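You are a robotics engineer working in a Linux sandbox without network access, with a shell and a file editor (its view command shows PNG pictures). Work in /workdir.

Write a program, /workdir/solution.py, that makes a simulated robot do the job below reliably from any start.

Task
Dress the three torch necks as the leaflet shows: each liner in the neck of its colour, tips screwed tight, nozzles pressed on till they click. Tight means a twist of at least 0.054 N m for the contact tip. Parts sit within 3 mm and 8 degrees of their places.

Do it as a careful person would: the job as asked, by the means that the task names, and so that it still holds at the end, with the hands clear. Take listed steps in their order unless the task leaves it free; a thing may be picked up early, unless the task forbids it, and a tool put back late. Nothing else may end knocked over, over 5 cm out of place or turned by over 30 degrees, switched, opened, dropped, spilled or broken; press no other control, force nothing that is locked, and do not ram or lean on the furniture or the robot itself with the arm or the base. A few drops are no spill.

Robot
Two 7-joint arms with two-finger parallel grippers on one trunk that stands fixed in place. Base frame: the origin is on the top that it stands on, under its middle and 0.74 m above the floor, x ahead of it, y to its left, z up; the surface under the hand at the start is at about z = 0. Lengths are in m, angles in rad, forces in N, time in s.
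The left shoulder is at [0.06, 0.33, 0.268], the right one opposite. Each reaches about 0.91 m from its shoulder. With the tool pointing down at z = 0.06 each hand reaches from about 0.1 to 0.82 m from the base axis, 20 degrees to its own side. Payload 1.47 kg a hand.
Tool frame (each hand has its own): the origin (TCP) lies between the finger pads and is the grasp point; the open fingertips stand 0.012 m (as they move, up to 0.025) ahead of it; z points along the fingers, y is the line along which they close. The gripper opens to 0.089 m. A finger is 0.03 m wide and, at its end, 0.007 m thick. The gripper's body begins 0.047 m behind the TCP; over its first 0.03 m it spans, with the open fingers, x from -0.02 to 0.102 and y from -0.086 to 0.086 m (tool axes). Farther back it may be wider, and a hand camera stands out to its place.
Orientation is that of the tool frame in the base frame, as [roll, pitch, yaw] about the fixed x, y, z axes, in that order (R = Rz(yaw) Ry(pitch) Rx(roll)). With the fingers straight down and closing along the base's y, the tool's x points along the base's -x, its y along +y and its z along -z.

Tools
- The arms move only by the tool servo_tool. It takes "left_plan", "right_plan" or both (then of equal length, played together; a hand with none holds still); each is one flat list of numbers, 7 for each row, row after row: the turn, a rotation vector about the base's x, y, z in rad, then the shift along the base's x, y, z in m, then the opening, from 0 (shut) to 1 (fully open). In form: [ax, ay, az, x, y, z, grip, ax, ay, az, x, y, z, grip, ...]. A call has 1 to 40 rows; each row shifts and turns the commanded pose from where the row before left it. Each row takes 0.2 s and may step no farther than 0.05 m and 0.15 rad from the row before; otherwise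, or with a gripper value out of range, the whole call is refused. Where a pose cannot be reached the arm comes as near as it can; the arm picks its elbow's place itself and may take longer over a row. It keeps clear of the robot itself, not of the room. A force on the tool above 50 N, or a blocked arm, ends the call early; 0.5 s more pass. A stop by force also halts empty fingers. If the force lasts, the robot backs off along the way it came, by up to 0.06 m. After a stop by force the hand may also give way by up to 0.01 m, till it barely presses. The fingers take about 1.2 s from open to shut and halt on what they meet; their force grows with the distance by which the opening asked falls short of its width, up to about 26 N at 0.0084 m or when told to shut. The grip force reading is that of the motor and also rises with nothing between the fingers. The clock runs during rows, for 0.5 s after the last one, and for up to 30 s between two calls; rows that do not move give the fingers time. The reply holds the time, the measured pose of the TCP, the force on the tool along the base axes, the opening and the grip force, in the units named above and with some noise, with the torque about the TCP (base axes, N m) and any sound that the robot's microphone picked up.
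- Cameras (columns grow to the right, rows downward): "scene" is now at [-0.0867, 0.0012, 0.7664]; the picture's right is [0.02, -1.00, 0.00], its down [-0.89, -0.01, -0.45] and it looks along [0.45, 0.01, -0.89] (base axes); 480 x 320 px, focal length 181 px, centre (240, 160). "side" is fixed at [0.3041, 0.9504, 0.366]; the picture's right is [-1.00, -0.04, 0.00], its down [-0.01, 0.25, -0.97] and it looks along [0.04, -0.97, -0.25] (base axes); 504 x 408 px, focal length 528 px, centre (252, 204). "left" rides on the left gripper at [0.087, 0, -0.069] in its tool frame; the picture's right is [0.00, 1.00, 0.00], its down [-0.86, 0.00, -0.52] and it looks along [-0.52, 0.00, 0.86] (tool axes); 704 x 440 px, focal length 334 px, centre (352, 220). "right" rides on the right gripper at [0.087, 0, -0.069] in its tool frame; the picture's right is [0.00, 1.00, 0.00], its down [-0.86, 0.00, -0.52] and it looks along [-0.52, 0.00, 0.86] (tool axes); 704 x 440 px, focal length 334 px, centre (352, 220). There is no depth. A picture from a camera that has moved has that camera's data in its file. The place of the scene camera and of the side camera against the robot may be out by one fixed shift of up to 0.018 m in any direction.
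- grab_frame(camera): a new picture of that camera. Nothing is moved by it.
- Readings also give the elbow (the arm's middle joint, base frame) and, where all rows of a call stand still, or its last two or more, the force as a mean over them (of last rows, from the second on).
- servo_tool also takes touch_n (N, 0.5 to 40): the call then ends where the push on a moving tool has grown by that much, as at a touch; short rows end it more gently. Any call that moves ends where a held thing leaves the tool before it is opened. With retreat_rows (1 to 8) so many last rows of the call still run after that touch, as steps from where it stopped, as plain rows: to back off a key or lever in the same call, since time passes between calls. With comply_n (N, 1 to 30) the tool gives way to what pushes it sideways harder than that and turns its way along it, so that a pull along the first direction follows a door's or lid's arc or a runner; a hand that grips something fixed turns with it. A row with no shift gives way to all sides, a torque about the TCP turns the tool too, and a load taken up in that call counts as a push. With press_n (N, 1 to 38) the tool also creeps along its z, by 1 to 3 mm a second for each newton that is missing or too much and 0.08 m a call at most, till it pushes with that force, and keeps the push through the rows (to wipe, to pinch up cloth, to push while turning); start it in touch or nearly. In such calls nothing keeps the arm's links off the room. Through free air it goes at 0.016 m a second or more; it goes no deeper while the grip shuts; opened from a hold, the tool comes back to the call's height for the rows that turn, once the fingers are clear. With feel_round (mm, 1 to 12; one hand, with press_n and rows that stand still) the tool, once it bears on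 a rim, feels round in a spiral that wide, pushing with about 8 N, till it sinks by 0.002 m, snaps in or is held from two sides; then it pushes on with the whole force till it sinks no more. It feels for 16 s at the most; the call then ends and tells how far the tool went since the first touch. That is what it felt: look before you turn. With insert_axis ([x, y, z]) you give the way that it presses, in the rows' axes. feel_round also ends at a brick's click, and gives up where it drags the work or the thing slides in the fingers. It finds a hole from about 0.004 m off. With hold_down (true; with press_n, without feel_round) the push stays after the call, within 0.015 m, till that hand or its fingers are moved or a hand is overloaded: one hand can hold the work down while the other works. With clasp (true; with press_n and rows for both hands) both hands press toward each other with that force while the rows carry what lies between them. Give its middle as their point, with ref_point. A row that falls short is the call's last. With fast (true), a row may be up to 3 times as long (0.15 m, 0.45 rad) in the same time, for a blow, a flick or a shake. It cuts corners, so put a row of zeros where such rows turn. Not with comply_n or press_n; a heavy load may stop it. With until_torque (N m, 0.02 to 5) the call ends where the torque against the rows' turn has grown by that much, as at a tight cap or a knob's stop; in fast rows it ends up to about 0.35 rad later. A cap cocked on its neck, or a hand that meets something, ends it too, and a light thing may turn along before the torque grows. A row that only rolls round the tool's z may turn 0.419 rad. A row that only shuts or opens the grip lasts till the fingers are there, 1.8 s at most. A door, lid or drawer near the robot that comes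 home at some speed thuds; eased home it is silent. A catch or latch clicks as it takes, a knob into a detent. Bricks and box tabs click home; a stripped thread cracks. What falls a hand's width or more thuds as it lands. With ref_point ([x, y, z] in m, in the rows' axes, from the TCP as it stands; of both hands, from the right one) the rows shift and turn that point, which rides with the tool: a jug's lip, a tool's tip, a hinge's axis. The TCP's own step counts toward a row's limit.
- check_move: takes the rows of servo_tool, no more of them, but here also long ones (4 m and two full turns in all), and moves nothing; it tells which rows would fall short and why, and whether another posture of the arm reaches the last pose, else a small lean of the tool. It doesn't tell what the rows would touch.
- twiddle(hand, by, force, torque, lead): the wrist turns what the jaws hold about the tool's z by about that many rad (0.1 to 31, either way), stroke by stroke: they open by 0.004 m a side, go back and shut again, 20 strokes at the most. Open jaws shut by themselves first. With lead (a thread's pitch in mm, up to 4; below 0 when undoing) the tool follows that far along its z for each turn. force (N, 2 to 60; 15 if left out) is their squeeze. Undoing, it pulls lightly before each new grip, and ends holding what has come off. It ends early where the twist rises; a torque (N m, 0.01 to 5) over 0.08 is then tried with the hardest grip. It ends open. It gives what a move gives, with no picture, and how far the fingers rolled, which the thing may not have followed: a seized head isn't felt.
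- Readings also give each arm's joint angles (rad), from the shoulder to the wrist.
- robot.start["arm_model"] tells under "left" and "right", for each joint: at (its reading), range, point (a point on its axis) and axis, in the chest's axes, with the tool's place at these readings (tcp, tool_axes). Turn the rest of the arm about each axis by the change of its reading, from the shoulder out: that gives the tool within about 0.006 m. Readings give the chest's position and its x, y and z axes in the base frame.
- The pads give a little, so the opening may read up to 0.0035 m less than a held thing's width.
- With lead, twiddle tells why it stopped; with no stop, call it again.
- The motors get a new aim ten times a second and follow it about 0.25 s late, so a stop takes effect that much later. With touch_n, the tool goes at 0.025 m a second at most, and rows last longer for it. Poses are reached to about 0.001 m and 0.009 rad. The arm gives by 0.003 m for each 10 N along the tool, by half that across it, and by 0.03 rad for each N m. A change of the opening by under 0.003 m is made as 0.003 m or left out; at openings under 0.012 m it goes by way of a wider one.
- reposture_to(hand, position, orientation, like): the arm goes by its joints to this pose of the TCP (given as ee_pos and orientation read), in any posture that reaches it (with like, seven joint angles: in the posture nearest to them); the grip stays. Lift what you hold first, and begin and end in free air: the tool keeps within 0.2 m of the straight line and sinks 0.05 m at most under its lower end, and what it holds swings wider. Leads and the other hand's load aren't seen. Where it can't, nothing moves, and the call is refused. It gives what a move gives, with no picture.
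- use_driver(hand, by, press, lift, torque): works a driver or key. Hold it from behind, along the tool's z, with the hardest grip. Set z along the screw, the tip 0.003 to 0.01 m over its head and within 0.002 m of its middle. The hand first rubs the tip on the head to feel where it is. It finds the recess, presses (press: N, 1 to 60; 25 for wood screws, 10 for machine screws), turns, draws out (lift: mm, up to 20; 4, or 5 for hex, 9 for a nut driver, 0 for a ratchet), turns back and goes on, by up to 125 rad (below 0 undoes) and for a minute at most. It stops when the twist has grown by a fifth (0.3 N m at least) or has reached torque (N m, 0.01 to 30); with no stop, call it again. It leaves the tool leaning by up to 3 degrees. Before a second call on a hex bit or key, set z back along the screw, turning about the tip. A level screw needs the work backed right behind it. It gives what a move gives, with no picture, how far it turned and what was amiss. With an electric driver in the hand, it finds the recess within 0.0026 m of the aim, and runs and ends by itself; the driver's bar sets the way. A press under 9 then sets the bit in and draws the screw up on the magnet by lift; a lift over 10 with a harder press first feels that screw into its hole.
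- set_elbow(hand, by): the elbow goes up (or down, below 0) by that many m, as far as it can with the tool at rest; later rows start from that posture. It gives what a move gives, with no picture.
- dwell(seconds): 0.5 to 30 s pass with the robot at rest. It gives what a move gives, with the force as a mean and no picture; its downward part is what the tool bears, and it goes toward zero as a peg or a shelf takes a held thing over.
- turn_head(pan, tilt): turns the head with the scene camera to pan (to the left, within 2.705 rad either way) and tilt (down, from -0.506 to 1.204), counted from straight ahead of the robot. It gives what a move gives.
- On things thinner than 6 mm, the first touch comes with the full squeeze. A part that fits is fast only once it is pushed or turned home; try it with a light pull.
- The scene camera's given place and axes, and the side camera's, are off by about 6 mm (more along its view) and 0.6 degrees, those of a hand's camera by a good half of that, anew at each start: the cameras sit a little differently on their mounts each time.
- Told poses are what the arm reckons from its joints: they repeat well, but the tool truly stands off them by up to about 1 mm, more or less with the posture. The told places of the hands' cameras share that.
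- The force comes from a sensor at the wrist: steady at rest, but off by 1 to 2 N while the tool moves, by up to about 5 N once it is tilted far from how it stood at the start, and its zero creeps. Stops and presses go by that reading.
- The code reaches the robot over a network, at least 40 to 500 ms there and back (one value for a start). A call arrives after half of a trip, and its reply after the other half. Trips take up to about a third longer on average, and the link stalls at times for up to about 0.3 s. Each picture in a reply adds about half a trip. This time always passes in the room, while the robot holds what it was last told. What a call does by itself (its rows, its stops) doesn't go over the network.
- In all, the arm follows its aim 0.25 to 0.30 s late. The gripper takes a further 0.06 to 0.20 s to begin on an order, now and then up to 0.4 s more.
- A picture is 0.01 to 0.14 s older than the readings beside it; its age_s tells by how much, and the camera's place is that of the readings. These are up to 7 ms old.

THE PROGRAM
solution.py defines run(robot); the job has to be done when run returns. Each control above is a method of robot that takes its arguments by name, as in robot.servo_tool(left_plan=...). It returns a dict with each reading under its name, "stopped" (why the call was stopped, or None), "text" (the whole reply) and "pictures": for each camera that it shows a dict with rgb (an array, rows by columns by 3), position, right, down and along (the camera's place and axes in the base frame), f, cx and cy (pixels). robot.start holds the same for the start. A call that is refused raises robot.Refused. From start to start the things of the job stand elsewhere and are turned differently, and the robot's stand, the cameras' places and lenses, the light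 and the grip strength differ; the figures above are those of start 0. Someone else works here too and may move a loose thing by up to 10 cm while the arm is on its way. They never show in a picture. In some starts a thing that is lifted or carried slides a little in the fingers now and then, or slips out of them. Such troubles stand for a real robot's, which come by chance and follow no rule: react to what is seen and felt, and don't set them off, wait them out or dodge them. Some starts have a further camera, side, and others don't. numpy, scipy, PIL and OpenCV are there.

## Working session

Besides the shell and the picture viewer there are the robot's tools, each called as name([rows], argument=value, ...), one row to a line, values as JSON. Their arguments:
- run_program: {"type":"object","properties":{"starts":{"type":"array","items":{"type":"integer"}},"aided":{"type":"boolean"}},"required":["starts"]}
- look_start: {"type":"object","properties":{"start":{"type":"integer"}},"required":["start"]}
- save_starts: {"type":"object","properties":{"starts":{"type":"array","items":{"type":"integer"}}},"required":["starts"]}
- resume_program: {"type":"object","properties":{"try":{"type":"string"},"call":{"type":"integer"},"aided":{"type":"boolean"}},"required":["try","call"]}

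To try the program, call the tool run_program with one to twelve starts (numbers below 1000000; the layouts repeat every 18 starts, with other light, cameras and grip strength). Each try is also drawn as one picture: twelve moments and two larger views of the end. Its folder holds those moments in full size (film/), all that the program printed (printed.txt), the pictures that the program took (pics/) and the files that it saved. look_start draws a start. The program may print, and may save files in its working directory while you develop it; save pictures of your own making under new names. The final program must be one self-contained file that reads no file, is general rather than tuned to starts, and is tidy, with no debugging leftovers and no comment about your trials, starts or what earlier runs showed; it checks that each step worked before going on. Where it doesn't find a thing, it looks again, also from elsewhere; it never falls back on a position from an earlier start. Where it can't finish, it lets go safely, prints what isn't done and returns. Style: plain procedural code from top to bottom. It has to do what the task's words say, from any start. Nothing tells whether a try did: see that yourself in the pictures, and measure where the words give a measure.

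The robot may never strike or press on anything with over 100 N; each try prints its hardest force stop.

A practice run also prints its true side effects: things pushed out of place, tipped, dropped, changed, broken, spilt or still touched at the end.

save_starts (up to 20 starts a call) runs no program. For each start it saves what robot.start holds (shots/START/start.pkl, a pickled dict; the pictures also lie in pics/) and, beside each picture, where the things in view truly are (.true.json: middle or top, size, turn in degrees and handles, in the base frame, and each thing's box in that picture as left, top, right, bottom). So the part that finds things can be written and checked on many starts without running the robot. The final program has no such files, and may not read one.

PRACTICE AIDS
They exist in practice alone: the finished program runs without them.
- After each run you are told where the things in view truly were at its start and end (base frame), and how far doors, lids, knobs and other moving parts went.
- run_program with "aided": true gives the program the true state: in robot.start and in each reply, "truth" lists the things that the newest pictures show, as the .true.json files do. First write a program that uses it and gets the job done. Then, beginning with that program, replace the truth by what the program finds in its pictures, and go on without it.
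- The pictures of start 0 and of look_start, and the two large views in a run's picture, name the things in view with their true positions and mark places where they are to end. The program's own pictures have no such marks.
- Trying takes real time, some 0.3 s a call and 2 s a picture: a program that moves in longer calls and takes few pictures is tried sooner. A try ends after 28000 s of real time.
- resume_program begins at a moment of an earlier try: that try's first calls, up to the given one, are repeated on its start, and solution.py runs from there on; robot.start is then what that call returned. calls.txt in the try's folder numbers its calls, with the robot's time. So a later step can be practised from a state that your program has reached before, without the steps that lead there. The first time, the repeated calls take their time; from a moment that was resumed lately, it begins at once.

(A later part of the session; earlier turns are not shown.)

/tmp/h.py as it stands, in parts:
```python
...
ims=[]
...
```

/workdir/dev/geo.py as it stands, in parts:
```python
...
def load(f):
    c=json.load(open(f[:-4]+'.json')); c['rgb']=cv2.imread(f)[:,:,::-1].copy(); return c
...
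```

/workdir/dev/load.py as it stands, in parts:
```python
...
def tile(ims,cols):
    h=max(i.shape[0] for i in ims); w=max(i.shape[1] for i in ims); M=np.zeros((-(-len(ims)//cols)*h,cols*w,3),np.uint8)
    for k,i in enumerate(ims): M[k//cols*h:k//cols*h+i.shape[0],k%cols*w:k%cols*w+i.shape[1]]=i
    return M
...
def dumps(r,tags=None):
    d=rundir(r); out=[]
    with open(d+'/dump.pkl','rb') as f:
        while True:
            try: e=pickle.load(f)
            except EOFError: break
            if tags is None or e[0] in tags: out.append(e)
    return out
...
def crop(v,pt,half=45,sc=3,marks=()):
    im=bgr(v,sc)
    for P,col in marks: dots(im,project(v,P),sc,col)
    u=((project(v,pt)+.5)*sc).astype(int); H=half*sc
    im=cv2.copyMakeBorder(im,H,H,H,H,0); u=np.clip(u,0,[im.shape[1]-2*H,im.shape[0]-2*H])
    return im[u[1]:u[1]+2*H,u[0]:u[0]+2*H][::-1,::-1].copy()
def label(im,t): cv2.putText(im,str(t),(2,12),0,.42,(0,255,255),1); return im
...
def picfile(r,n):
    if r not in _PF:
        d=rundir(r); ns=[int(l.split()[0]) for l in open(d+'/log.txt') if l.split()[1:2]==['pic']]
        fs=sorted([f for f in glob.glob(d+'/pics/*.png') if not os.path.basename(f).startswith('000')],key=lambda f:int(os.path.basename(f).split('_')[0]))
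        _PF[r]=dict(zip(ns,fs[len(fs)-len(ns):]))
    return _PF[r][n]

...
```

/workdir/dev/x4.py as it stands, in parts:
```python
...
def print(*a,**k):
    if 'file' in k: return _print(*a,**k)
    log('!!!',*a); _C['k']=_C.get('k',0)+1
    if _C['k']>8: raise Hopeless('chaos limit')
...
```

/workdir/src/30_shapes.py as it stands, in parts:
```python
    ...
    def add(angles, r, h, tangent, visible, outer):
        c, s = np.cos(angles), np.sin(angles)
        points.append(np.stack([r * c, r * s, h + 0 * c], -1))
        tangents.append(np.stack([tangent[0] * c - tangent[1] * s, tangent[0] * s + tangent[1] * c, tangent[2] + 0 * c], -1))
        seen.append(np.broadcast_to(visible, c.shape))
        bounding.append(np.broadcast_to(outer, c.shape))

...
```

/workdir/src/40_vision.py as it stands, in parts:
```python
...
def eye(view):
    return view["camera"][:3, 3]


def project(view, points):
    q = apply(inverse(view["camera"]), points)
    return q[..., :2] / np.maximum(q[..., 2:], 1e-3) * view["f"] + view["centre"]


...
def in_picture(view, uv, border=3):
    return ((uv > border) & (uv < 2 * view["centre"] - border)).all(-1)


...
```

```bash
cd /workdir; cat src/55_parts.py src/45_colours.py
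```

```text
# ---------------------------------------------------------------- finding the loose parts

SURE = 0.45


def as_row(kind, T):
    """A pose as the row that the searches work on: the part's middle, then its axis."""
    return np.concatenate([middle(kind, T), T[:3, 2]])


def as_pose(kind, row):
    return pose(frame(row[3:]), row[:3] - unit(row[3:]) * length(kind) / 2)


def mirror_fit(view, feet, axes):
    """How well the view shows the room's light on plated nozzles where they mirror upward, and the table elsewhere."""
    heights = np.linspace(0.03, 0.97, 12) * length("nozzle")
    radii = np.interp(heights, *profile("nozzle").T)
    sight = unit(eye(view) - feet - axes * length("nozzle") / 2)
    aside = unit(np.cross(axes, sight))
    sines = np.linspace(-0.93, 0.93, 12)[:, None]
    normals = sines * aside[:, None] + np.sqrt(1 - sines ** 2) * np.cross(aside, axes)[:, None]
    upward = 2 * (normals * sight[:, None]).sum(-1) * normals[..., 2] - sight[:, 2:]
    points = (feet[:, None] + heights[:, None] * axes[:, None])[:, :, None] + radii[:, None, None] * normals[:, None]
    weights = np.clip(5 * upward, -1, 1)[:, None] * in_sight(view, points)
    plain = sample(likeness(view, "plain"), project(view, points))
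    return (weights * plain).mean((1, 2)) / 0.6 - (np.maximum(weights, 0) * (1 - plain)).mean((1, 2))


def outline_fit(view, kind, rows, on_table=True, covers=()):
    """How well the part's edges, its colour and the table around it fit the view, for each row; 1 at best.

    `covers` are solids, as (kind, pose), that may hide some of it.
    """
    axes = frame(rows[:, 3:])
    feet = rows[:, :3] - axes[..., 2] * length(kind) / 2
    spacing = np.clip(4 * norm(rows[0, :3] - eye(view)) / view["f"], 2 * MM, 3.5 * MM)
    points, tangents, seen, bounding = contour(kind, np.einsum("ni,nij->nj", eye(view) - feet, axes), spacing)
    points, tangents = feet[:, None] + points @ axes.transpose(0, 2, 1), tangents @ axes.transpose(0, 2, 1)
    uv, normals = image_edges(view, points, tangents)
    for name, T in covers:
        seen = seen & ~inside_solid(name, apply(inverse(T), points), apply(inverse(T), eye(view))[None])
    shown = seen & in_sight(view, points)

    def mean(values, weights):
        least = (0.25 if not on_table else 0.6 if "liner" in kind else 0.85) * (weights * seen).sum(1)
        return (values * weights * shown).sum(1) / np.maximum((weights * shown).sum(1), least + 1e-6)

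    doubled = np.stack([normals[..., 0] ** 2 - normals[..., 1] ** 2, 2 * normals[..., 0] * normals[..., 1]], -1)
    edges = mean((sample(grain(view), uv) * doubled).sum(-1), np.where(bounding, 1, 0.5))
    if not on_table and kind in ("ring", "diffuser", "nozzle"):
        return edges
    inward = project(view, rows[:, :3])[:, None] - uv
    normals *= np.sign((normals * inward).sum(-1, keepdims=True))
    own, beyond = likeness(view, "warm" if kind == "tip" and not on_table else PAINT[kind]), uv - 2.5 * normals
    outer = sample(own, beyond)
    if on_table:
        bare = sample(view["depth"], beyond, cv2.INTER_NEAREST) > 8
        outer = np.where(bare, 1 - sample(likeness(view, "table"), beyond), outer)
    if kind == "nozzle":
        return (edges + mirror_fit(view, feet, axes[..., 2]) - mean(outer, bounding)) / 1.7
    inner = (sample(own, uv + 1.5 * normals) + sample(own, uv + 0.4 * inward)) / 2
    return (edges + mean(inner - outer, bounding)) / 2


def rests(kind):
    """The ways a part comes to rest: the height of its middle, and its axis' rise."""
    if "liner" in kind:
        return [(BLOCK_FLOOR + length(kind) / 2, 1), (radius(kind), 0)]
    return [(length(kind) / 2, 1), (radius(kind), 0)]


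def best_rest(view, kind, uv):
    """The resting pose near this pixel that fits the view best, as a row, and its fit."""
    found = []
    for height, rise in rests(kind):
        centre = on_level(view, uv, height)
        reach = 0.12 * length(kind) + 1.5 * MM
        axes = [rise * Z] if rise else heading(np.arange(0, 2 * np.pi, 0.2))
        spread = np.array([reach, reach, 0, 0, 0, 0] if rise else [reach, reach, 0, 0.15, 0.15, 0])
        starts = [np.concatenate([centre, axis]) for axis in axes]
        row, fit = climb(lambda rows: outline_fit(view, kind, rows), starts, spread, 4, 30 if rise else 48)
        if kind in ("tip", "nozzle") and not rise:
            row, fit = max((climb(lambda rows: outline_fit(view, kind, rows), [row * [1, 1, 1, k, k, k]], spread / 3, 3, 30)
                            for k in (1, -1)), key=lambda pair: pair[1])
        found.append((row, fit))
    return max(found, key=lambda pair: pair[1])


def blobs(view, kind, covered):
    """The middles of the patches of this part's colour and size that nothing known explains."""
    mask = (likeness(view, PAINT[kind]) > 0.5) & ~covered
    mask = cv2.morphologyEx(mask.astype(np.uint8), cv2.MORPH_CLOSE, np.ones((3, 3)))
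    _, _, stats, centres = cv2.connectedComponentsWithStats(mask)
    for area, uv in zip(stats[1:, cv2.CC_STAT_AREA], centres[1:]):
        place = on_level(view, uv, radius(kind))
        away = norm(place - eye(view))
        size = area * (away / view["f"]) ** 2 / radius(kind) ** 2
        if 0.8 < size < 6 + 6 * length(kind) / radius(kind) and away < 0.7 and eye(view)[2] > 0.4 * away and in_picture(view, uv, 12):
            yield uv


def sift(views, kind, ledges):
    """The resting pose on the tops of these boxes that fits all the views best: its fit and the pose."""
    def score(rows):
        return np.mean([outline_fit(view, kind, rows) for view in views], axis=0)

    rows = []
    for (T, half), (height, rise) in product(ledges, rests(kind)["liner" in kind:]):
        places = grid(*(np.arange(-size, size, 2.5 * MM if rise else 4 * MM) for size in half[:2]), [half[2] + height])
        axes = [Z] if rise else heading(np.arange(0, np.pi * (1 + (kind in ("tip", "nozzle"))), 0.2))
        rows += [np.concatenate(pair) for pair in product(apply(T, places.reshape(-1, 3)), axes)]
    rows = np.array(rows)
    fits = np.concatenate([score(batch) for batch in np.array_split(rows, len(rows) // 2000 + 1)])
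    row, fit = max((climb(score, [row], np.array([2 * MM, 2 * MM, 0, 0.1, 0.1, 0]) * (1 - row[5] * np.repeat([0, 1], 3)), 4, 40)
                    for row in rows[np.argsort(-fits)[:12]]), key=lambda pair: pair[1])
    return fit, as_pose(kind, row)


def follow(view, kind, T):
    """The part near where it was known to be, if need be end for end: its fit and its pose."""
    swivel = 0.05 * (abs(T[2, 2]) < 0.95)
    spread = np.array([2 * MM, 2 * MM, 0, swivel, swivel, 0])
    row, fit = max((climb(lambda rows: outline_fit(view, kind, rows), [as_row(kind, T) * [1, 1, 1, k, k, k]], spread, 5, 40)
                    for k in ((1, -1) if swivel and kind in ("tip", "nozzle") else (1,))), key=lambda pair: pair[1])
    return fit, kind, as_pose(kind, row)


def detect_parts(view, block, known=()):
    """The parts that one view shows, as (fit, kind, pose), the best first; `known` are those to be expected."""
    clutter = view["depth"] < 8
    on_block = depth_picture(view, [block] if block else []) <= view["depth"]
    found = [follow(view, kind, T) for kind, T in known if in_picture(view, project(view, middle(kind, T)))]
    for kind in PAINT:
        for uv in blobs(view, kind, clutter & ~on_block if "liner" in kind else clutter):
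            row, fit = best_rest(view, kind, uv)
            found.append((fit, kind, as_pose(kind, row)))
    kept = []
    for fit, kind, T in sorted(found, key=lambda entry: -entry[0]):
        if fit > 0.2 and not any(overlap(kind, T, other, U) or (kind == other and "liner" in kind) for _, other, U in kept):
            kept.append((fit, kind, T))
    return kept


def free_fit(views, kind, T):
    """The pose near this one, leaning any way, that fits the views best, and its fit."""
    def score(rows):
        rise = np.abs(unit(rows[:, 3:])[:, 2])
        lowest = rows[:, 2] - rise * length(kind) / 2 - np.sqrt(1 - rise ** 2) * radius(kind)
        return np.mean([outline_fit(view, kind, rows) for view in views], axis=0) - ramp(lowest, -1 * MM, -8 * MM)

    sight = unit(eye(views[0]) - middle(kind, T))
    axes = [np.cos(rise) * heading(angle) + np.sin(rise) * Z for rise in (-0.4, 0, 0.4, 0.8, 1.3) for angle in np.arange(0, 6.2, 0.35)]
    starts = [np.concatenate([middle(kind, T) + k * sight, axis]) for k in np.arange(-0.024, 0.04, 0.004) for axis in axes]
    row, fit = climb(score, starts + [as_row(kind, T)], np.array([3 * MM] * 3 + [0.15] * 3), 7, 200)
    return as_pose(kind, row * ([1, 1, 1] + [-1 if row[5] < 0 and kind not in ("tip", "nozzle") else 1] * 3)), fit


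def overlap(kind, T, other, U):
    """Whether two parts in these poses would take up the same room."""
    return min(point_gaps(middle(kind, T), [part_box(other, U)])[0], point_gaps(middle(other, U), [part_box(kind, T)])[0]) < 1 * MM


# ---------------------------------------------------------------- colours

# Ranges of lightness, red over blue and green over both, as logarithms of the ratio to the table's colour.
COLOURS = {
    "table": ((-0.7, 0.6), (-0.1, 0.1), (-0.08, 0.08)),
    "black": ((-9, -0.6), (-0.3, 0.5), (-0.2, 0.15)),
    "plain": ((-9, 9), (0.13, 0.6), (-0.16, 0.1)),
    "paper": ((-0.35, 9), (0.16, 0.52), (-0.13, 0.07)),
    "copper": ((-1.2, 9), (0.55, 1.5), (-0.2, 0.06)),
    "warm": ((-9, 9), (0.82, 9), (-9, 9)),
    "wood": ((-0.6, 9), (0.55, 1.0), (-0.1, 0.09)),
    "red": ((-9, 9), (0.5, 9), (-9, -0.19)),
    "yellow": ((-9, 9), (0.6, 9), (0.17, 9)),
    "blue": ((-9, 9), (-9, -0.15), (-0.3, 0.2)),
}
PAINT = {"blue liner": "blue", "red liner": "red", "yellow liner": "yellow",
         "ring": "black", "diffuser": "plain", "tip": "copper", "nozzle": "plain"}


def table_tint(views):
    """The table's colour as this camera shows it."""
    points = grid(np.arange(0.05, 0.5, 0.01), np.arange(-0.45, 0.45, 0.01), [0.0]).reshape(-1, 3)
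    colours = [sample(view["rgb"], project(view, points))[in_sight(view, points)] for view in views]
    return np.log(np.median(np.vstack(colours), axis=0) + 0.02)


def likeness(view, colour):
    """For each pixel, from 0 to 1, how well it fits the named colour."""
    if "tones" not in view:
        r, g, b = cv2.split(np.log(view["rgb"] + 0.02) - view["tint"].astype(np.float32))
        light, warm, green = (r + g + b) / 3, r - b, g - (r + b) / 2
        table = (np.hypot(warm, green) < 0.06) & (np.abs(light) < 0.5)
        view["tones"] = [light - (np.median(light[table]) if table.mean() > 0.05 else 0), warm, green]
    if colour not in view:
        view[colour] = np.ones_like(view["tones"][0])
        for tone, (low, high), soft in zip(view["tones"], COLOURS[colour], (0.12, 0.05, 0.03)):
            view[colour] *= ramp(tone, low - soft, low + soft) * ramp(tone, high + soft, high - soft)
    return view[colour]


def colour_at(views, colour, points):
    """How well the points fit the colour in the views that show them."""
    total, count = 0, 0
    for view in views:
        seen = in_sight(view, points)
        total = total + seen * sample(likeness(view, colour), project(view, points))
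        count = count + seen
    return total / (count + 0.5)


def grain(view):
    """For each pixel, the direction across the edge there, as cosine and sine of twice its angle."""
    if "grain" not in view:
        image = cv2.GaussianBlur(np.sqrt(view["rgb"]), (0, 0), 0.5)
        dx, dy = (cv2.Sobel(image, cv2.CV_32F, *order, scale=1 / 8) for order in ((1, 0), (0, 1)))
        xx, yy, xy = ((a * b).sum(-1) for a, b in ((dx, dx), (dy, dy), (dx, dy)))
        view["grain"] = cv2.GaussianBlur(np.dstack([xx - yy, 2 * xy]) / (xx + yy + 0.018 ** 2)[..., None], (0, 0), 0.7)
    return view["grain"]
```

```bash
cd /workdir; cat src/40_vision.py src/50_room.py
```

```text
# ---------------------------------------------------------------- pictures and edges

CAMERA = pose(turn(-0.54314 * Y) @ turn(np.pi / 2 * Z), [0.08665, 0, -0.0697])


def make_view(picture, mount, width):
    """A hand camera's picture with the camera's and the tool's pose."""
    axes = turn(rotvec(np.array([picture["right"], picture["down"], picture["along"]]).T))
    tool = pose(axes, picture["position"]) @ inverse(CAMERA)
    rgb = cv2.GaussianBlur(np.asarray(picture["rgb"], np.float32) / 255, (0, 0), 0.6)
    return {"rgb": rgb, "tool": tool, "camera": tool @ mount, "width": width, "f": picture["f"],
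            "centre": np.array([picture["cx"], picture["cy"]]) - 0.5,
            "depth": np.full(rgb.shape[:2], 9, np.float32)}


def eye(view):
    return view["camera"][:3, 3]


def project(view, points):
    q = apply(inverse(view["camera"]), points)
    return q[..., :2] / np.maximum(q[..., 2:], 1e-3) * view["f"] + view["centre"]


def rays(view, uv):
    flat = (np.asarray(uv) - view["centre"]) / view["f"]
    return unit(np.concatenate([flat, np.ones_like(flat[..., :1])], -1) @ view["camera"][:3, :3].T)


def on_level(view, uv, height):
    """Where the lines of sight through these pixels meet a level plane."""
    along = rays(view, uv)
    return eye(view) + along * (height - eye(view)[2]) / np.minimum(along[..., 2:], -1e-3)


def in_picture(view, uv, border=3):
    return ((uv > border) & (uv < 2 * view["centre"] - border)).all(-1)


def sample(image, uv, how=cv2.INTER_LINEAR):
    flat = np.clip(uv, -9, 9999).astype(np.float32).reshape(-1, 2)
    maps = np.resize(flat, (len(flat) // 256 + 1, 256, 2))
    values = cv2.remap(image, maps, None, how, borderMode=cv2.BORDER_REPLICATE)
    return values.reshape(-1, *image.shape[2:])[:len(flat)].reshape(np.shape(uv)[:-1] + image.shape[2:])


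def depth_picture(view, boxes, balls=()):
    """For each pixel, how far away the nearest of these things is."""
    rows, columns = view["rgb"].shape[:2]
    pixels = grid(np.arange(1, rows, 2) - 0.5, np.arange(1, columns, 2) - 0.5)[..., ::-1]
    directions = rays(view, pixels)
    depth = np.full(pixels.shape[:2], np.inf, np.float32)
    for T, half in boxes:
        uv = project(view, apply(T, grid(*[[-1, 1]] * 3).reshape(-1, 3) * half)) / 2
        low, high = np.clip([uv.min(0) - 1, uv.max(0) + 2], 0, 9999).astype(int)
        patch = np.s_[low[1]:high[1], low[0]:high[0]]
        depth[patch] = np.minimum(depth[patch], box_hits(eye(view), directions[patch], T, half))
    for centre, size in balls:
        depth = np.minimum(depth, ball_hits(eye(view), directions, centre, size))
    depth = cv2.erode(np.minimum(depth, 9).astype(np.float32), np.ones((3, 3), np.uint8))
    return cv2.resize(depth, (columns, rows), interpolation=cv2.INTER_NEAREST)


def in_sight(view, points):
    """Which points lie in the picture and are hidden by nothing known."""
    uv = project(view, points)
    return in_picture(view, uv) & (norm(points - eye(view)) < sample(view["depth"], uv, cv2.INTER_NEAREST) + 2 * MM)


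def image_edges(view, points, tangents):
    """Pixels of edge points, and the directions across the edges there."""
    uv = project(view, points)
    along = unit(project(view, points + tangents * 1e-4) - uv)
    return uv, along[..., ::-1] * [1, -1]


def find_edges(view, uv, normals, reach):
    """How far along each normal the likeliest edge lies, and how strong it is."""
    steps = np.arange(-reach - 1, reach + 1.01, 0.5)
    line = uv[:, None] + steps[None, :, None] * normals[:, None]
    along = (normals[:, ::-1] * [1, -1])[:, None]
    values = sum(sample(view["rgb"], line + k * along, cv2.INTER_CUBIC) for k in (-1, 0, 1)) / 3
    slope = norm(values[:, 2:] - values[:, :-2])
    steps = steps[1:-1]
    peak = (slope[:, 1:-1] >= slope[:, :-2]) & (slope[:, 1:-1] >= slope[:, 2:])
    merit = peak * np.sqrt(slope[:, 1:-1]) * np.exp(-0.7 * (steps[1:-1] / reach) ** 2)
    best = merit.argmax(1) + 1
    a, b, c = (slope[np.arange(len(uv)), best + k] for k in (-1, 0, 1))
    return steps[best] + 0.5 * np.clip(0.5 * (a - c) / (a - 2 * b + c - 1e-9), -1, 1), b * (merit.max(1) > 0)


def fit_edges(items, spread, reaches):
    """Adjust unknowns, expected near zero within `spread`, till the items' edges lie on those in the pictures.

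    An item is a view, a function that gives its edges for a pose, and a function that gives its pose for the
    unknowns. Returns the unknowns and, for each item, the share of its edges that were found.
    """
    spread = np.array(spread, float)
    x = np.zeros(len(spread))
    for reach in reaches:
        slopes, offsets, weights, counts = [np.zeros((0, len(x)))], [[]], [[]], []
        for view, edges, place in items:
            T = place(x * spread)
            points, tangents = edges(view, T)
            counts.append(len(points))
            if len(points):
                uv, normals = image_edges(view, apply(T, points), tangents @ T[:3, :3].T)
                offset, strength = find_edges(view, uv, normals, reach)
                moved = [project(view, apply(place((x + 0.01 * d) * spread), points)) for d in np.eye(len(x))]
                slopes.append(((np.array(moved) - uv) * normals).sum(-1).T / 0.01)
                offsets.append(offset)
                weights.append(np.clip(strength / 0.04 - 0.3, 0, 1))
        J, offset, weight = np.vstack(slopes), np.concatenate(offsets), np.concatenate(weights)
        step = np.zeros(len(x))
        for _ in range(6):
            w = weight / (1 + ((offset - J @ step) / (0.2 + 0.25 * reach)) ** 2) ** 2
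            step = np.linalg.solve(J.T @ (w[:, None] * J) + np.eye(len(x)), J.T @ (w * offset) - x)
        x += step
    found = np.split(weight * (np.abs(offset - J @ step) < 0.9), np.cumsum(counts)[:-1])
    return x * spread, [share.sum() / max(len(share), 12) for share in found]


def finger_edges(view, T):
    """Straight edges of the two fingers that the hand's own camera sees against the room."""
    lines = [((16, 7, -16.9), (16, 7, -5.4), 16), ((16, 2.8, -2.93), (16, 5.8, -2.93), 5),
             ((9, 0, -1.97), (-9, 0, -1.97), 16), ((-14.15, 0, -8), (-14.15, 0, -30), 16)]
    if view["width"] < 0.06:
        lines += [((7.9, 13, -11.9), (7.9, 11.5, -11.9), 5), ((7.9, 14, -13.9), (7.9, 14, -25.9), 16)]
    points = np.vstack([np.linspace(a, b, n) for a, b, n in lines]) * MM + [0, view["width"] / 2, finger_end(view["width"])]
    tangents = np.vstack([np.tile(unit(np.subtract(b, a)), (n, 1)) for a, b, n in lines])
    return np.vstack([points, points * [1, -1, 1]]), np.vstack([tangents, tangents * [1, -1, 1]])


def camera_mount(views):
    """Where the camera truly sits on its hand, from the fingers' edges in views taken with the told mount."""
    def mount(x):
        return CAMERA @ pose(turn(x[3:]), x[:3])

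    def contrast(x):
        total = 0
        for view in views:
            T = view["camera"] @ inverse(mount(x))
            points, tangents = finger_edges(view, T)
            uv, normals = image_edges(view, apply(T, points), tangents @ T[:3, :3].T)
            inner, outer = np.sort([sample(view["rgb"], uv + k * normals).max(-1) for k in (-3, 3)], axis=0)
            total += np.clip(np.log((outer + 0.02) / (inner + 0.02)), 0, 0.7).mean()
        return total

    shifts = np.arange(-8, 8.1, 1.6) * MM
    first = max((np.array([a, b, c, 0, 0, 0]) for a in shifts for b in shifts for c in shifts[1::2]), key=contrast)
    items = [(view, finger_edges, lambda x, view=view: view["camera"] @ inverse(mount(first + x))) for view in views]
    x, found = fit_edges(items, [0.01] * 3 + [0.01] * 3, (5, 4, 3, 2, 1.5, 1.5))
    return mount(first + x), np.mean(found)


# ---------------------------------------------------------------- the fixture, the block and the leaflet

NECK_COLOURS = ("blue", "red", "yellow")
COLLAR_TOP, STUD_TOP, NECK_PITCH, BLOCK_TOP, BLOCK_FLOOR = 0.092, 0.127, 0.085, 0.022, 0.004
LEAFLET_HALF, LEAFLET_SLANT, LEAFLET_LEAN = 0.21, 0.306, 0.524
PLAN_STEP = 0.003


def table_plan(height):
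    return grid(np.arange(-0.05, 0.75, PLAN_STEP), np.arange(-0.6, 0.6, PLAN_STEP), [height])[:, :, 0]


def solid_edges(kind, others=()):
    """The edge function of a round solid, for fit_edges; other solids, as (kind, pose), may hide it."""
    def edges(view, T):
        points, tangents, seen, _ = contour(kind, apply(inverse(T), eye(view))[None], 1.5 * MM)
        keep = seen[0] & in_sight(view, apply(T, points[0]))
        for name, U in [(kind, T), *others]:
            keep &= ~inside_solid(name, apply(inverse(U) @ T, points), apply(inverse(U), eye(view))[None])[0]
        return points[0, keep], tangents[0, keep]
    return edges


def collar_spots(views, colour):
    """The places where a collar of this colour may stand, each with its likelihood."""
    plan = table_plan(COLLAR_TOP - 0.007)
    top, low = (colour_at(views, colour, plan + k * Z) for k in (0.003, -0.003))
    fit = cv2.blur(top * low, (7, 7))
    fit -= cv2.blur(fit, (21, 21))
    peak = (fit == cv2.dilate(fit, np.ones((15, 15)))) & (fit > 0.05)
    return list(zip(plan[peak] * [1, 1, 0], fit[peak]))


def find_necks(views):
    """The foot of each neck's axis on the table, by the colour of its collar; None unless they make a row."""
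    rows = []
    for (a, fit_a), (b, fit_b), (c, fit_c) in product(*(collar_spots(views, colour) for colour in NECK_COLOURS)):
        gaps = np.sort(norm(np.array([a - b, b - c, c - a])))
        if np.abs(gaps - np.array([1, 1, 2]) * NECK_PITCH).max() < 9 * MM:
            rows.append((fit_a + fit_b + fit_c, (a, b, c)))
    if not rows:
        return None
    necks = {}
    for colour, foot in zip(NECK_COLOURS, max(rows, key=lambda row: row[0])[1]):
        items = [(view, solid_edges(kind), lambda x: pose(p=foot + x)) for view in views for kind in ("collar", "stem")]
        necks[colour] = foot + fit_edges(items, [4 * MM, 4 * MM, 1 * MM], (4, 3, 2, 1.5))[0] * [1, 1, 0]
    return necks


def fixture_boxes(views, necks):
    """The plate, the bar and the three pipes, on that side of the row of necks where the bar is seen."""
    feet = np.array(list(necks.values()))
    row = np.linalg.svd(feet - feet.mean(0))[2][0]
    top = grid([0.036, 0.041], np.linspace(-0.11, 0.11, 12), [0.032]).reshape(-1, 3)
    T = max((pose(frame(Z, side * np.cross(row, Z)), feet.mean(0)) for side in (1, -1)),
            key=lambda T: colour_at(views, "paper", apply(T, top)).mean())
    bolts = [box(T @ pose(p=[x, y, 0]), [-0.007, -0.007, 0], [0.007, 0.007, 0.011]) for x, y in product((-0.014, 0.05), (-0.126, 0.126))]
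    pipes = [box(pose(T[:3, :3], foot), [-0.009, -0.013, 0], [0.038, 0.013, 0.07]) for foot in feet]
    return [box(T, [-0.025, -0.137, 0], [0.061, 0.137, 0.006]), box(T, [-0.007, -0.12, 0], [0.046, 0.12, 0.032])] + bolts + pipes


def bound_boxes(centre):
    """Around the table that has this centre: the wall behind it, the room at its sides, and its edges."""
    corners = [([0.375, -1.4, 0], [1, 1.4, 1.5]), ([-2, -1.4, -0.01], [-0.4, 1.4, 0])]
    corners += [([-1, side * y, -0.01], [1, side * 1.4, z]) for side in (1, -1) for y, z in ((0.635, 0), (0.7, 0.2))]
    return [box(pose(p=centre), low, high) for low, high in corners]


def find_rectangle(views, colour, face, half, margin, starts):
    """Where a flat face of one colour stands: the pose of its foot on the table, or None.

    `face` is the pose of its middle over that foot; the search begins at the rows of x, y and heading in `starts`.
    """
    steps = np.linspace(-0.94, 0.94, 12)
    rim = np.vstack([grid(steps, [-1, 1], [0]).reshape(-1, 3), grid([-1, 1], steps, [0]).reshape(-1, 3)])
    outward = np.trunc(rim)
    rim = rim * [*half, 0]

    def score(rows):
        along = heading(rows[:, 2])[:, None]
        core, inner, outer = (rows[:, None] * [1, 1, 0] + p[:, :1] * along + p[:, 1:2] * np.cross(Z, along) + p[:, 2:] * Z
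                              for p in (apply(face, q) for q in (0.6 * rim, rim - margin * outward, rim + margin * outward)))
        return (0.5 * colour_at(views, colour, core) + colour_at(views, colour, inner) - colour_at(views, "table", inner)
                - colour_at(views, colour, outer) + 0.5 * colour_at(views, "table", outer)).mean(1)

    def edges(view, T):
        seen = in_sight(view, apply(T, rim))
        return rim[seen], np.cross(Z, outward)[seen]

    def foot(row):
        return pose(turn(row[2] * Z), row * [1, 1, 0])

    row, fit = climb(score, starts, [3 * margin, 3 * margin, 0.15], 7, 200)
    items = [(view, edges, lambda x: foot(row + x) @ face) for view in views]
    return foot(row + fit_edges(items, [margin, margin, 0.03], (8, 5, 3, 2))[0]) if fit > 0.5 else None


def find_block(views):
    """The wooden block that holds the liners, as a box."""
    plan = table_plan(BLOCK_TOP)[::4, ::4]
    spots = np.vstack([plan[colour_at(views, "wood", plan) > 0.55], np.zeros(3)])
    starts = [(x, y, bearing) for x, y, _ in spots for bearing in np.arange(0, np.pi, 0.26)]
    T = find_rectangle(views, "wood", pose(p=BLOCK_TOP * Z), (0.075, 0.016), 0.004, starts)
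    return None if T is None else box(T, [-0.076, -0.017, 0], [0.076, 0.017, BLOCK_TOP])


def find_leaflet(views):
    """The standing leaflet, as a slab behind its face."""
    lean = pose(turn((LEAFLET_LEAN - np.pi / 2) * Y))
    starts = grid(np.arange(0.2, 0.75, 0.03), np.arange(-0.45, 0.5, 0.06), np.linspace(-0.8, 0.8, 7)).reshape(-1, 3)
    T = find_rectangle(views, "paper", lean @ pose(p=LEAFLET_SLANT / 2 * X), (LEAFLET_SLANT / 2, LEAFLET_HALF), 0.008, starts)
    side = LEAFLET_HALF + 0.006
    return None if T is None else box(T @ lean, [-0.004, -side, -0.17], [LEAFLET_SLANT + 0.008, side, 0.004])
```

```bash
cd /workdir; ls runs | tr '\n' ' '; cat dev/slips.py; cat dev/x4.py; cat > /tmp/s.py <<'E'
exec(open('/workdir/dev/load.py').read())
for d in sorted(glob.glob('/workdir/runs/*')):
    r=os.path.basename(d)
    if not os.path.exists(d+'/dump.pkl'): continue
    seen=set()
    for e in dumps(r):
        for t in e[3]:
            n=t['name'].split()[-1]
            if n in('nozzle','tip') and (t['tilt']<45 or t['tilt']>135) and t['centre'][2]<.065:
                k=(n,tuple(np.round(t['centre'],2)))
                if k not in seen: seen.add(k); print(r,e[0],e[1],n,t['centre'],t['tilt'])
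E
OMP_NUM_THREADS=1 python3 /tmp/s.py
```

```text
002_start0 003_start0 003_start3 004_start0 005_start18 006_start18 007_start0 007_start20 007_start29 007_start31 007_start33 008_start3 009_start20 009_start3 010_start12 010_start3 010_start5 011_start12 012_start12 013_start12 014_start1 014_start2 014_start4 014_start6 014_start7 014_start8 015_start10 015_start8 015_start9 016_start1 016_start2 016_start6 016_start7 016_start8 016_start9 017_start10 017_start11 017_start13 017_start14 017_start15 017_start16 018_start10 019_start19 019_start25 019_start26 019_start27 019_start28 019_start32 019_start34 019_start35 019_start38 019_start47 019_start49 019_start51 020_start4 021_start16 021_start8 021_start9 022_start8 023_start16 023_start8 023_start9 import sys,glob,re,pickle,numpy as np
for d in sorted(glob.glob('/workdir/runs/*')):
    if d.split('/')[-1]<(sys.argv[1] if len(sys.argv)>1 else '0'): continue
    try: L=open(d+'/log.txt').read().split('\n')
    except: continue
    for i,l in enumerate(L):
        if 'left the fingers' in l:
            k=l.split('the ')[1].replace(' left ','')
            prev=[x for x in L[:i] if re.match(r'\s+\d+ (servo|repos|twid)',x)]
            phase=[x for x in L[:i] if re.match(r'(pick|pass_over|bring_to|set_on|put_down|finish)',x)][-1].split()[0]
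            g=lambda x:re.sub(r'\s+',' ',x).split(' F ')[0]
            nxt=[re.sub(r'\s+',' ',x) for x in L[i:i+120] if x.strip().startswith('part '+k) and float(x.split('seen ')[1][:4])>.5]
            print(d.split('/')[-1],k,phase,g(prev[-2]),'->',g(prev[-1]),'|',nxt[0].split(k)[1][:105] if nxt else None)

# ---- chaos: practise recovery from drops
_R=np.random.default_rng(); _C={'on':False,'drops':0}
class _Next(BaseException): pass
def _drop(job,hand,where):
    kind=job['held'][hand]['kind']; c=apply(tool_pose(job,hand),middle(kind,job['held'][hand]['pose']))
    for p in job['parts']:
        if p['kind']==kind and p['fit']>SURE: p['spare']=True; p['due']=1e9
    _C['drops']+=1; _C['n']=_S['n']; _C['k']=0
    job['robot'].servo_tool(**{hand+'_plan':[0,0,0,0,0,0,float((opening(job,hand)+.004)/OPEN)]})
    job['robot'].servo_tool(**{hand+'_plan':[0,0,0,0,0,0,float((opening(job,hand)+.004)/OPEN)]*5})
    job['robot'].grab_frame(camera='scene')
    log('@@ drop',kind,where,_mm(c,0),'rel',_mm(c-job['necks']['red'],0),_near(kind,c*[1,1,0]))
    call(job,'servo_tool',**{hand+'_plan':[0,0,0,0,0,0,0]})
def believed(job,kind): return [p for p in job['parts'] if p['kind']==kind and p['fit']>SURE and not p.get('spare')]
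_pick,_follow=pick,follow_route
def pick(job,kind):
    _pick(job,kind); h=holder(job)
    if job['held'][h]['use']!='shift':
        if _C['drops'] and _C['n']: log('@@ recovered',kind,_S['n']-_C['n'],'calls',_C['k'],'troubles'); _C['n']=0
        if _C['drops']>=_C['max']: put_down(job,h); raise _Next
        if _R.random()<(.6 if 'liner' in kind and not _C['drops'] else .25):
            move_by(job,h,-_R.uniform(0,.04)*Z); _drop(job,h,'lift')
def follow_route(job,hand,route,target=None):
    H=job['held'][hand]
    if H and H['use']!='shift' and _C['drops']<_C['max'] and _R.random()<(.8 if H['use']=='fit' else .4):
        path=np.vstack([steps_between(a,b) for a,b in zip(route,route[1:])]); k=_R.integers(len(path))
        ends=np.cumsum([len(steps_between(a,b)) for a,b in zip(route,route[1:])])
        _follow(job,hand,route[:1+int((ends<=k).sum())]+[path[k]]); _drop(job,hand,'route')
    _follow(job,hand,route,target)
def set_on(job,hand,colour):
    move_by(job,hand,_R.uniform(.012,.03)*heading(_R.uniform(0,6.3))); _drop(job,hand,'neck')
def finish(job,hand,kind,colour): return False
_btn=bring_to_neck
def bring_to_neck(job,hand,kind,colour):
    if job['held'][hand]: _btn(job,hand,kind,colour)
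def print(*a,**k):
    if 'file' in k: return _print(*a,**k)
    log('!!!',*a); _C['k']=_C.get('k',0)+1
    if _C['k']>8: raise Hopeless('chaos limit')
_scan=scan
def scan(job,*a):
    if _C.get('n') and _S['n']-_C['n']>170: raise Hopeless('chaos search limit')
    _scan(job,*a)
def _run(robot):
    job=begin(robot); survey(job)
    for kind,n in [(c+' liner',2) for c in _R.permutation(NECK_COLOURS)[:2]]+[(k,3) for k in('ring','diffuser','tip','nozzle')]:
        _C.update(drops=0,max=n,n=0,k=0)
        for p in job['parts']: p.pop('spare',0); p.pop('due',0)
        try: dress(job,str(kind),str(_R.choice(NECK_COLOURS)))
        except _Next: pass
        except Hopeless as e:
            log('@@ FAILED',kind,e); _C.update(max=0,k=-20); let_go_safely(job)
016_start8 update 758 nozzle [0.36, -0.331, 0.027] 0
```

```bash
cd /workdir; python3 dev/slips.py 014 | cut -c1-230; cat > /tmp/s.py <<'E'
exec(open('/workdir/dev/load.py').read())
r='016_start8'; ims=[]
for e in dumps(r,('update',)):
    if e[1]>=700:
        job,v=e[2]; P=np.array([.36,-.331,.027])
        v2=dict(v); im=cv2.imread(picfile(r,v['n'])); v2['rgb']=im[...,::-1]/255.
        if in_picture(v2,project(v2,P)): ims.append(label(crop(v2,P,60,3),v['n'])); print(v['n'],eye(v2)-P)
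cv2.imwrite('/workdir/v/a.png',tile(ims,3))
E
OMP_NUM_THREADS=1 python3 /tmp/s.py
```

```text
014_start4 tip pass_over  445 repos l 935.4 [378.3 163. 82.4] ->  446 repos l 937.0 [377.6 152.9 82.2] |  [270.6 179.9 6.6] yaw 175 rise 0.00 seen 0.52 fit 0.29 | truth d=[-0.6 1.1 -0.6] tilt 91 yaw 179.0 z [0.
016_start8 tip pass_over  332 servo l 595.5 [ 327.5 -253.2 81.2] ->  333 repos l 599.7 [ 328.3 -252.6 241.4] |  [266.5 -22.4 6.6] yaw 177 rise 0.00 seen 0.68 fit 0.99 | truth d=[-1.5 0.4 -0.6] tilt 91 yaw 178.0 z [0.
016_start8 tip pick  411 servo r 825.6 [ 280.9 -400.7 28.4] ->  412 servo r 827.2 [ 287.3 -404.1 81.8] |  [ 277.4 -397.8 6.6] yaw -18 rise 0.00 seen 0.64 fit 0.40 | truth d=[-1.4 -2.2 -0.6] tilt 91 yaw -108.0 z
016_start8 tip pick  519 servo r 1103.3 [ 334.8 -248.1 27. ] ->  520 servo r 1105.2 [ 335.1 -248.6 82. ] |  [ 319.2 -226. 6.6] yaw -72 rise 0.00 seen 0.69 fit 0.71 | truth d=[-0.2 0. -0.6] tilt 91 yaw 18.0 z [-0.
016_start9 ring bring_to_neck  136 repos l 216.7 [457.8 73.9 189.9] ->  137 repos l 218.2 [342.8 35.7 190.3] |  [495. 312.6 6. ] yaw 0 rise 1.00 seen 0.89 fit 1.00 | truth d=[1. 1.4 0. ] tilt 0 yaw -64.0 z [0.0, 0.01
018_start10 blue liner bring_to_neck  48 servo l 83.5 [405.7 206.9 228.6] ->  50 servo l 84.7 [405.7 206.9 228.6] |  [382.7 211.3 2.5] yaw 168 rise 0.00 seen 0.54 fit 0.67 | truth d=[ 8.3 -2.3 -0.5] tilt 90 yaw -102.0 z [
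018_start10 blue liner pass_over  110 servo l 184.5 [182.5 47.9 186.8] ->  112 servo l 185.6 [182.5 47.9 186.8] |  [ 135.3 -120.3 2.5] yaw -30 rise 0.00 seen 0.81 fit 0.80 | truth d=[-1.3 0.3 -0.5] tilt 90 yaw -120.0 z 
018_start10 yellow liner pick  156 servo l 254.8 [406.2 350.9 104.9] ->  158 servo l 256.2 [406.2 350.9 104.9] |  [405.9 350.7 29. ] yaw 0 rise 1.00 seen 0.86 fit 0.79 | truth d=[-1.9 -0.7 0. ] tilt 0 yaw -140.0 z [0.0
018_start10 yellow liner bring_to_neck  180 servo l 296.5 [351.2 24.2 205.1] ->  182 servo l 297.9 [351.2 24.3 206.1] |  [265.3 26.4 29. ] yaw 0 rise 1.00 seen 0.73 fit 0.49 | truth d=[ 23.7 -0.4 -27. ] tilt 90 yaw 90.0 z [-0
018_start10 ring pick  249 servo r 409.8 [250.6 -83.7 46.5] ->  251 servo r 411.2 [250.6 -83.7 46.5] |  [258.6 -82.2 6. ] yaw 0 rise 1.00 seen 0.93 fit 0.80 | truth d=[ 0.4 0.2 -0. ] tilt 0 yaw -66.0 z [0.0, 
018_start10 ring pick  268 servo r 436.8 [258.8 -81.9 76.6] ->  270 servo r 438.4 [258.8 -81.9 76.6] |  [258.3 -81.6 6. ] yaw 0 rise 1.00 seen 0.92 fit 0.80 | truth d=[ 0.7 0.6 -0. ] tilt 0 yaw -70.0 z [0.0, 
018_start10 ring bring_to_neck  288 servo r 465.5 [264.9 -77.3 189.6] ->  290 servo r 467.0 [264.9 -77.3 189.6] |  [253.1 -71.9 6. ] yaw 0 rise 1.00 seen 0.93 fit 0.80 | truth d=[ 0.9 -0.1 -0. ] tilt 0 yaw -78.0 z [0.0,
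018_start10 diffuser bring_to_neck  328 servo l 536.8 [449.2 196. 189.1] ->  330 servo l 538.3 [449.2 196. 189.1] |  [423.6 40.2 10. ] yaw -176 rise 0.00 seen 0.87 fit 0.80 | truth d=[-0.6 -0.2 -0. ] tilt 90 yaw -86.0 z [
018_start10 diffuser bring_to_neck  367 servo l 597.0 [ 185.1 -124. 108. ] ->  369 servo l 598.4 [ 185.1 -124. 108. ] |  [ 176.9 -131.6 10. ] yaw -141 rise 0.00 seen 0.90 fit 0.80 | truth d=[ 0.1 0.6 -0. ] tilt 90 yaw 128.0 z
018_start10 diffuser pick  401 servo l 649.6 [236.9 47.3 47. ] ->  403 servo l 651.2 [236.9 47.3 47. ] |  [237.9 46.2 7. ] yaw 0 rise 1.00 seen 0.91 fit 0.80 | truth d=[-0.9 -0.2 -0. ] tilt 180 yaw -156.0 z [0.
018_start10 tip pass_over  434 servo l 704.1 [ 227.2 -143.1 104.8] ->  436 servo l 705.5 [ 227.2 -143.1 104.8] |  [ 260.5 -132.6 6.6] yaw -167 rise 0.00 seen 0.76 fit 0.74 | truth d=[ 0.5 0.6 -0.6] tilt 91 yaw -77.0 z 
018_start10 tip bring_to_neck  474 servo l 767.5 [ 265.6 -136.7 126.2] ->  476 servo l 768.9 [ 265.6 -136.8 126.2] |  [ 322.3 -272.6 6.6] yaw -70 rise 0.00 seen 0.74 fit 0.76 | truth d=[ 0.7 0.6 -0.6] tilt 91 yaw 19.0 z [-
018_start10 tip bring_to_neck  516 servo l 839.2 [340.5 135.8 229.4] ->  518 servo l 840.6 [340.5 135.8 229.3] |  [339.6 452.6 6.6] yaw -169 rise 0.00 seen 0.66 fit 0.42 | truth d=[ 0.4 1.4 -0.6] tilt 91 yaw -80.0 z [-
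018_start10 nozzle pass_over  559 servo l 915.7 [ 387.6 -128.7 147.1] ->  561 servo l 917.3 [ 387.6 -128.7 147.1] |  [ 370.3 -262. 12.8] yaw 81 rise 0.00 seen 0.60 fit 0.37 | truth d=[ 0.7 -0. 0.2] tilt 90 yaw -8.0 z [0.0
018_start10 nozzle pick  584 servo r 955.8 [ 379.1 -281.7 72.3] ->  586 servo r 957.1 [ 379.1 -281.7 72.3] |  [ 329.5 -344.3 12.8] yaw 140 rise 0.00 seen 0.54 fit 1.00 | truth d=[0.5 0.3 0.2] tilt 90 yaw 139.0 z [0
018_start10 nozzle pick  602 servo r 980.5 [ 453.4 -290.3 53.9] ->  604 servo r 981.8 [ 453.5 -290.2 53.9] |  [ 329.1 -344.1 12.8] yaw 139 rise 0.00 seen 0.61 fit 1.00 | truth d=[0.9 0.1 0.2] tilt 90 yaw 139.0 z [0
019_start25 nozzle pick  714 servo r 1613.5 [ 360.3 -311.7 27. ] ->  715 servo r 1615.0 [ 359.6 -311.6 81.6] |  [ 360.1 -318.1 12.8] yaw -94 rise 0.00 seen 0.78 fit 0.79 | truth d=[0.9 1.1 0.2] tilt 90 yaw 176.0 z [-
019_start26 diffuser bring_to_neck  255 repos r 388.7 [271.1 290.2 140.2] ->  256 repos r 390.9 [343. 156.6 195.9] |  [554.3 334.9 7. ] yaw 0 rise 1.00 seen 0.92 fit 0.80 | truth d=[-1.3 -1.9 -0. ] tilt 0 yaw -10.0 z [0.0,
019_start26 tip pick  407 servo r 681.8 [283.6 -20.6 31.6] ->  408 servo r 683.3 [275.6 -12.4 85. ] |  [ 297.1 -410.4 6.6] yaw -28 rise 0.00 seen 0.77 fit 0.91 | truth d=[-0.1 0.4 -0.6] tilt 91 yaw -28.0 z [
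019_start27 tip bring_to_neck  427 repos l 889.5 [270.6 45.1 240.6] ->  428 repos l 892.2 [287.3 -5.1 235.7] |  [ 190.9 -335.5 6.6] yaw 69 rise 0.00 seen 0.59 fit 0.94 | truth d=[ 2.1 -1.5 -0.6] tilt 91 yaw 70.0 z [0
019_start35 nozzle pick  651 servo l 1540.1 [182.9 -76.6 26.9] ->  652 servo l 1541.9 [183.1 -76.8 81.9] |  [ 108.2 -110.8 12.8] yaw 96 rise 0.00 seen 0.74 fit 0.76 | truth d=[-1.2 -1.2 0.2] tilt 90 yaw 5.0 z [-0
019_start35 nozzle pass_over  666 repos l 1569.2 [277.4 22.7 181.5] ->  667 repos l 1570.9 [305. 98.8 247.8] |  [357.3 73.4 12.8] yaw -160 rise 0.00 seen 0.82 fit 0.78 | truth d=[-0.3 -1.4 0.2] tilt 90 yaw -71.0 z [-
019_start49 diffuser bring_to_neck  291 servo r 469.0 [102. 3.6 84. ] ->  292 repos r 471.3 [145.5 -6.6 119.2] |  [231.4 -12.7 7. ] yaw 0 rise 1.00 seen 0.74 fit 0.73 | truth d=[-0.4 -0.3 -0. ] tilt 0 yaw -165.0 z [0.0
758 [-0.00136864 -0.02211912  0.18330927]
761 [-0.0444416   0.1623624   0.23906144]
763 [0.16207537 0.0452293  0.23865209]
765 [ 0.04463864 -0.16096883  0.23895458]
767 [ 0.02402722 -0.13335249  0.23875439]
769 [ 0.17472656 -0.13275383  0.23895352]
771 [-0.05782572 -0.31544219  0.23917388]
773 [ 0.13303893 -0.31106727  0.23895655]
776 [0.08630028 0.08866824 0.23956048]
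778 [0.20957214 0.05295401 0.23925838]
784 [ 0.19722632 -0.15086898  0.23876097]
787 [-0.12508161 -0.2927616   0.23925299]
791 [-0.12716841  0.31708882  0.23857757]
794 [ 0.19660246 -0.311471    0.2388559 ]
805 [-0.50207213  0.15336035  0.28934605]
812 [-0.44291597 -0.29451225  0.23925027]
```

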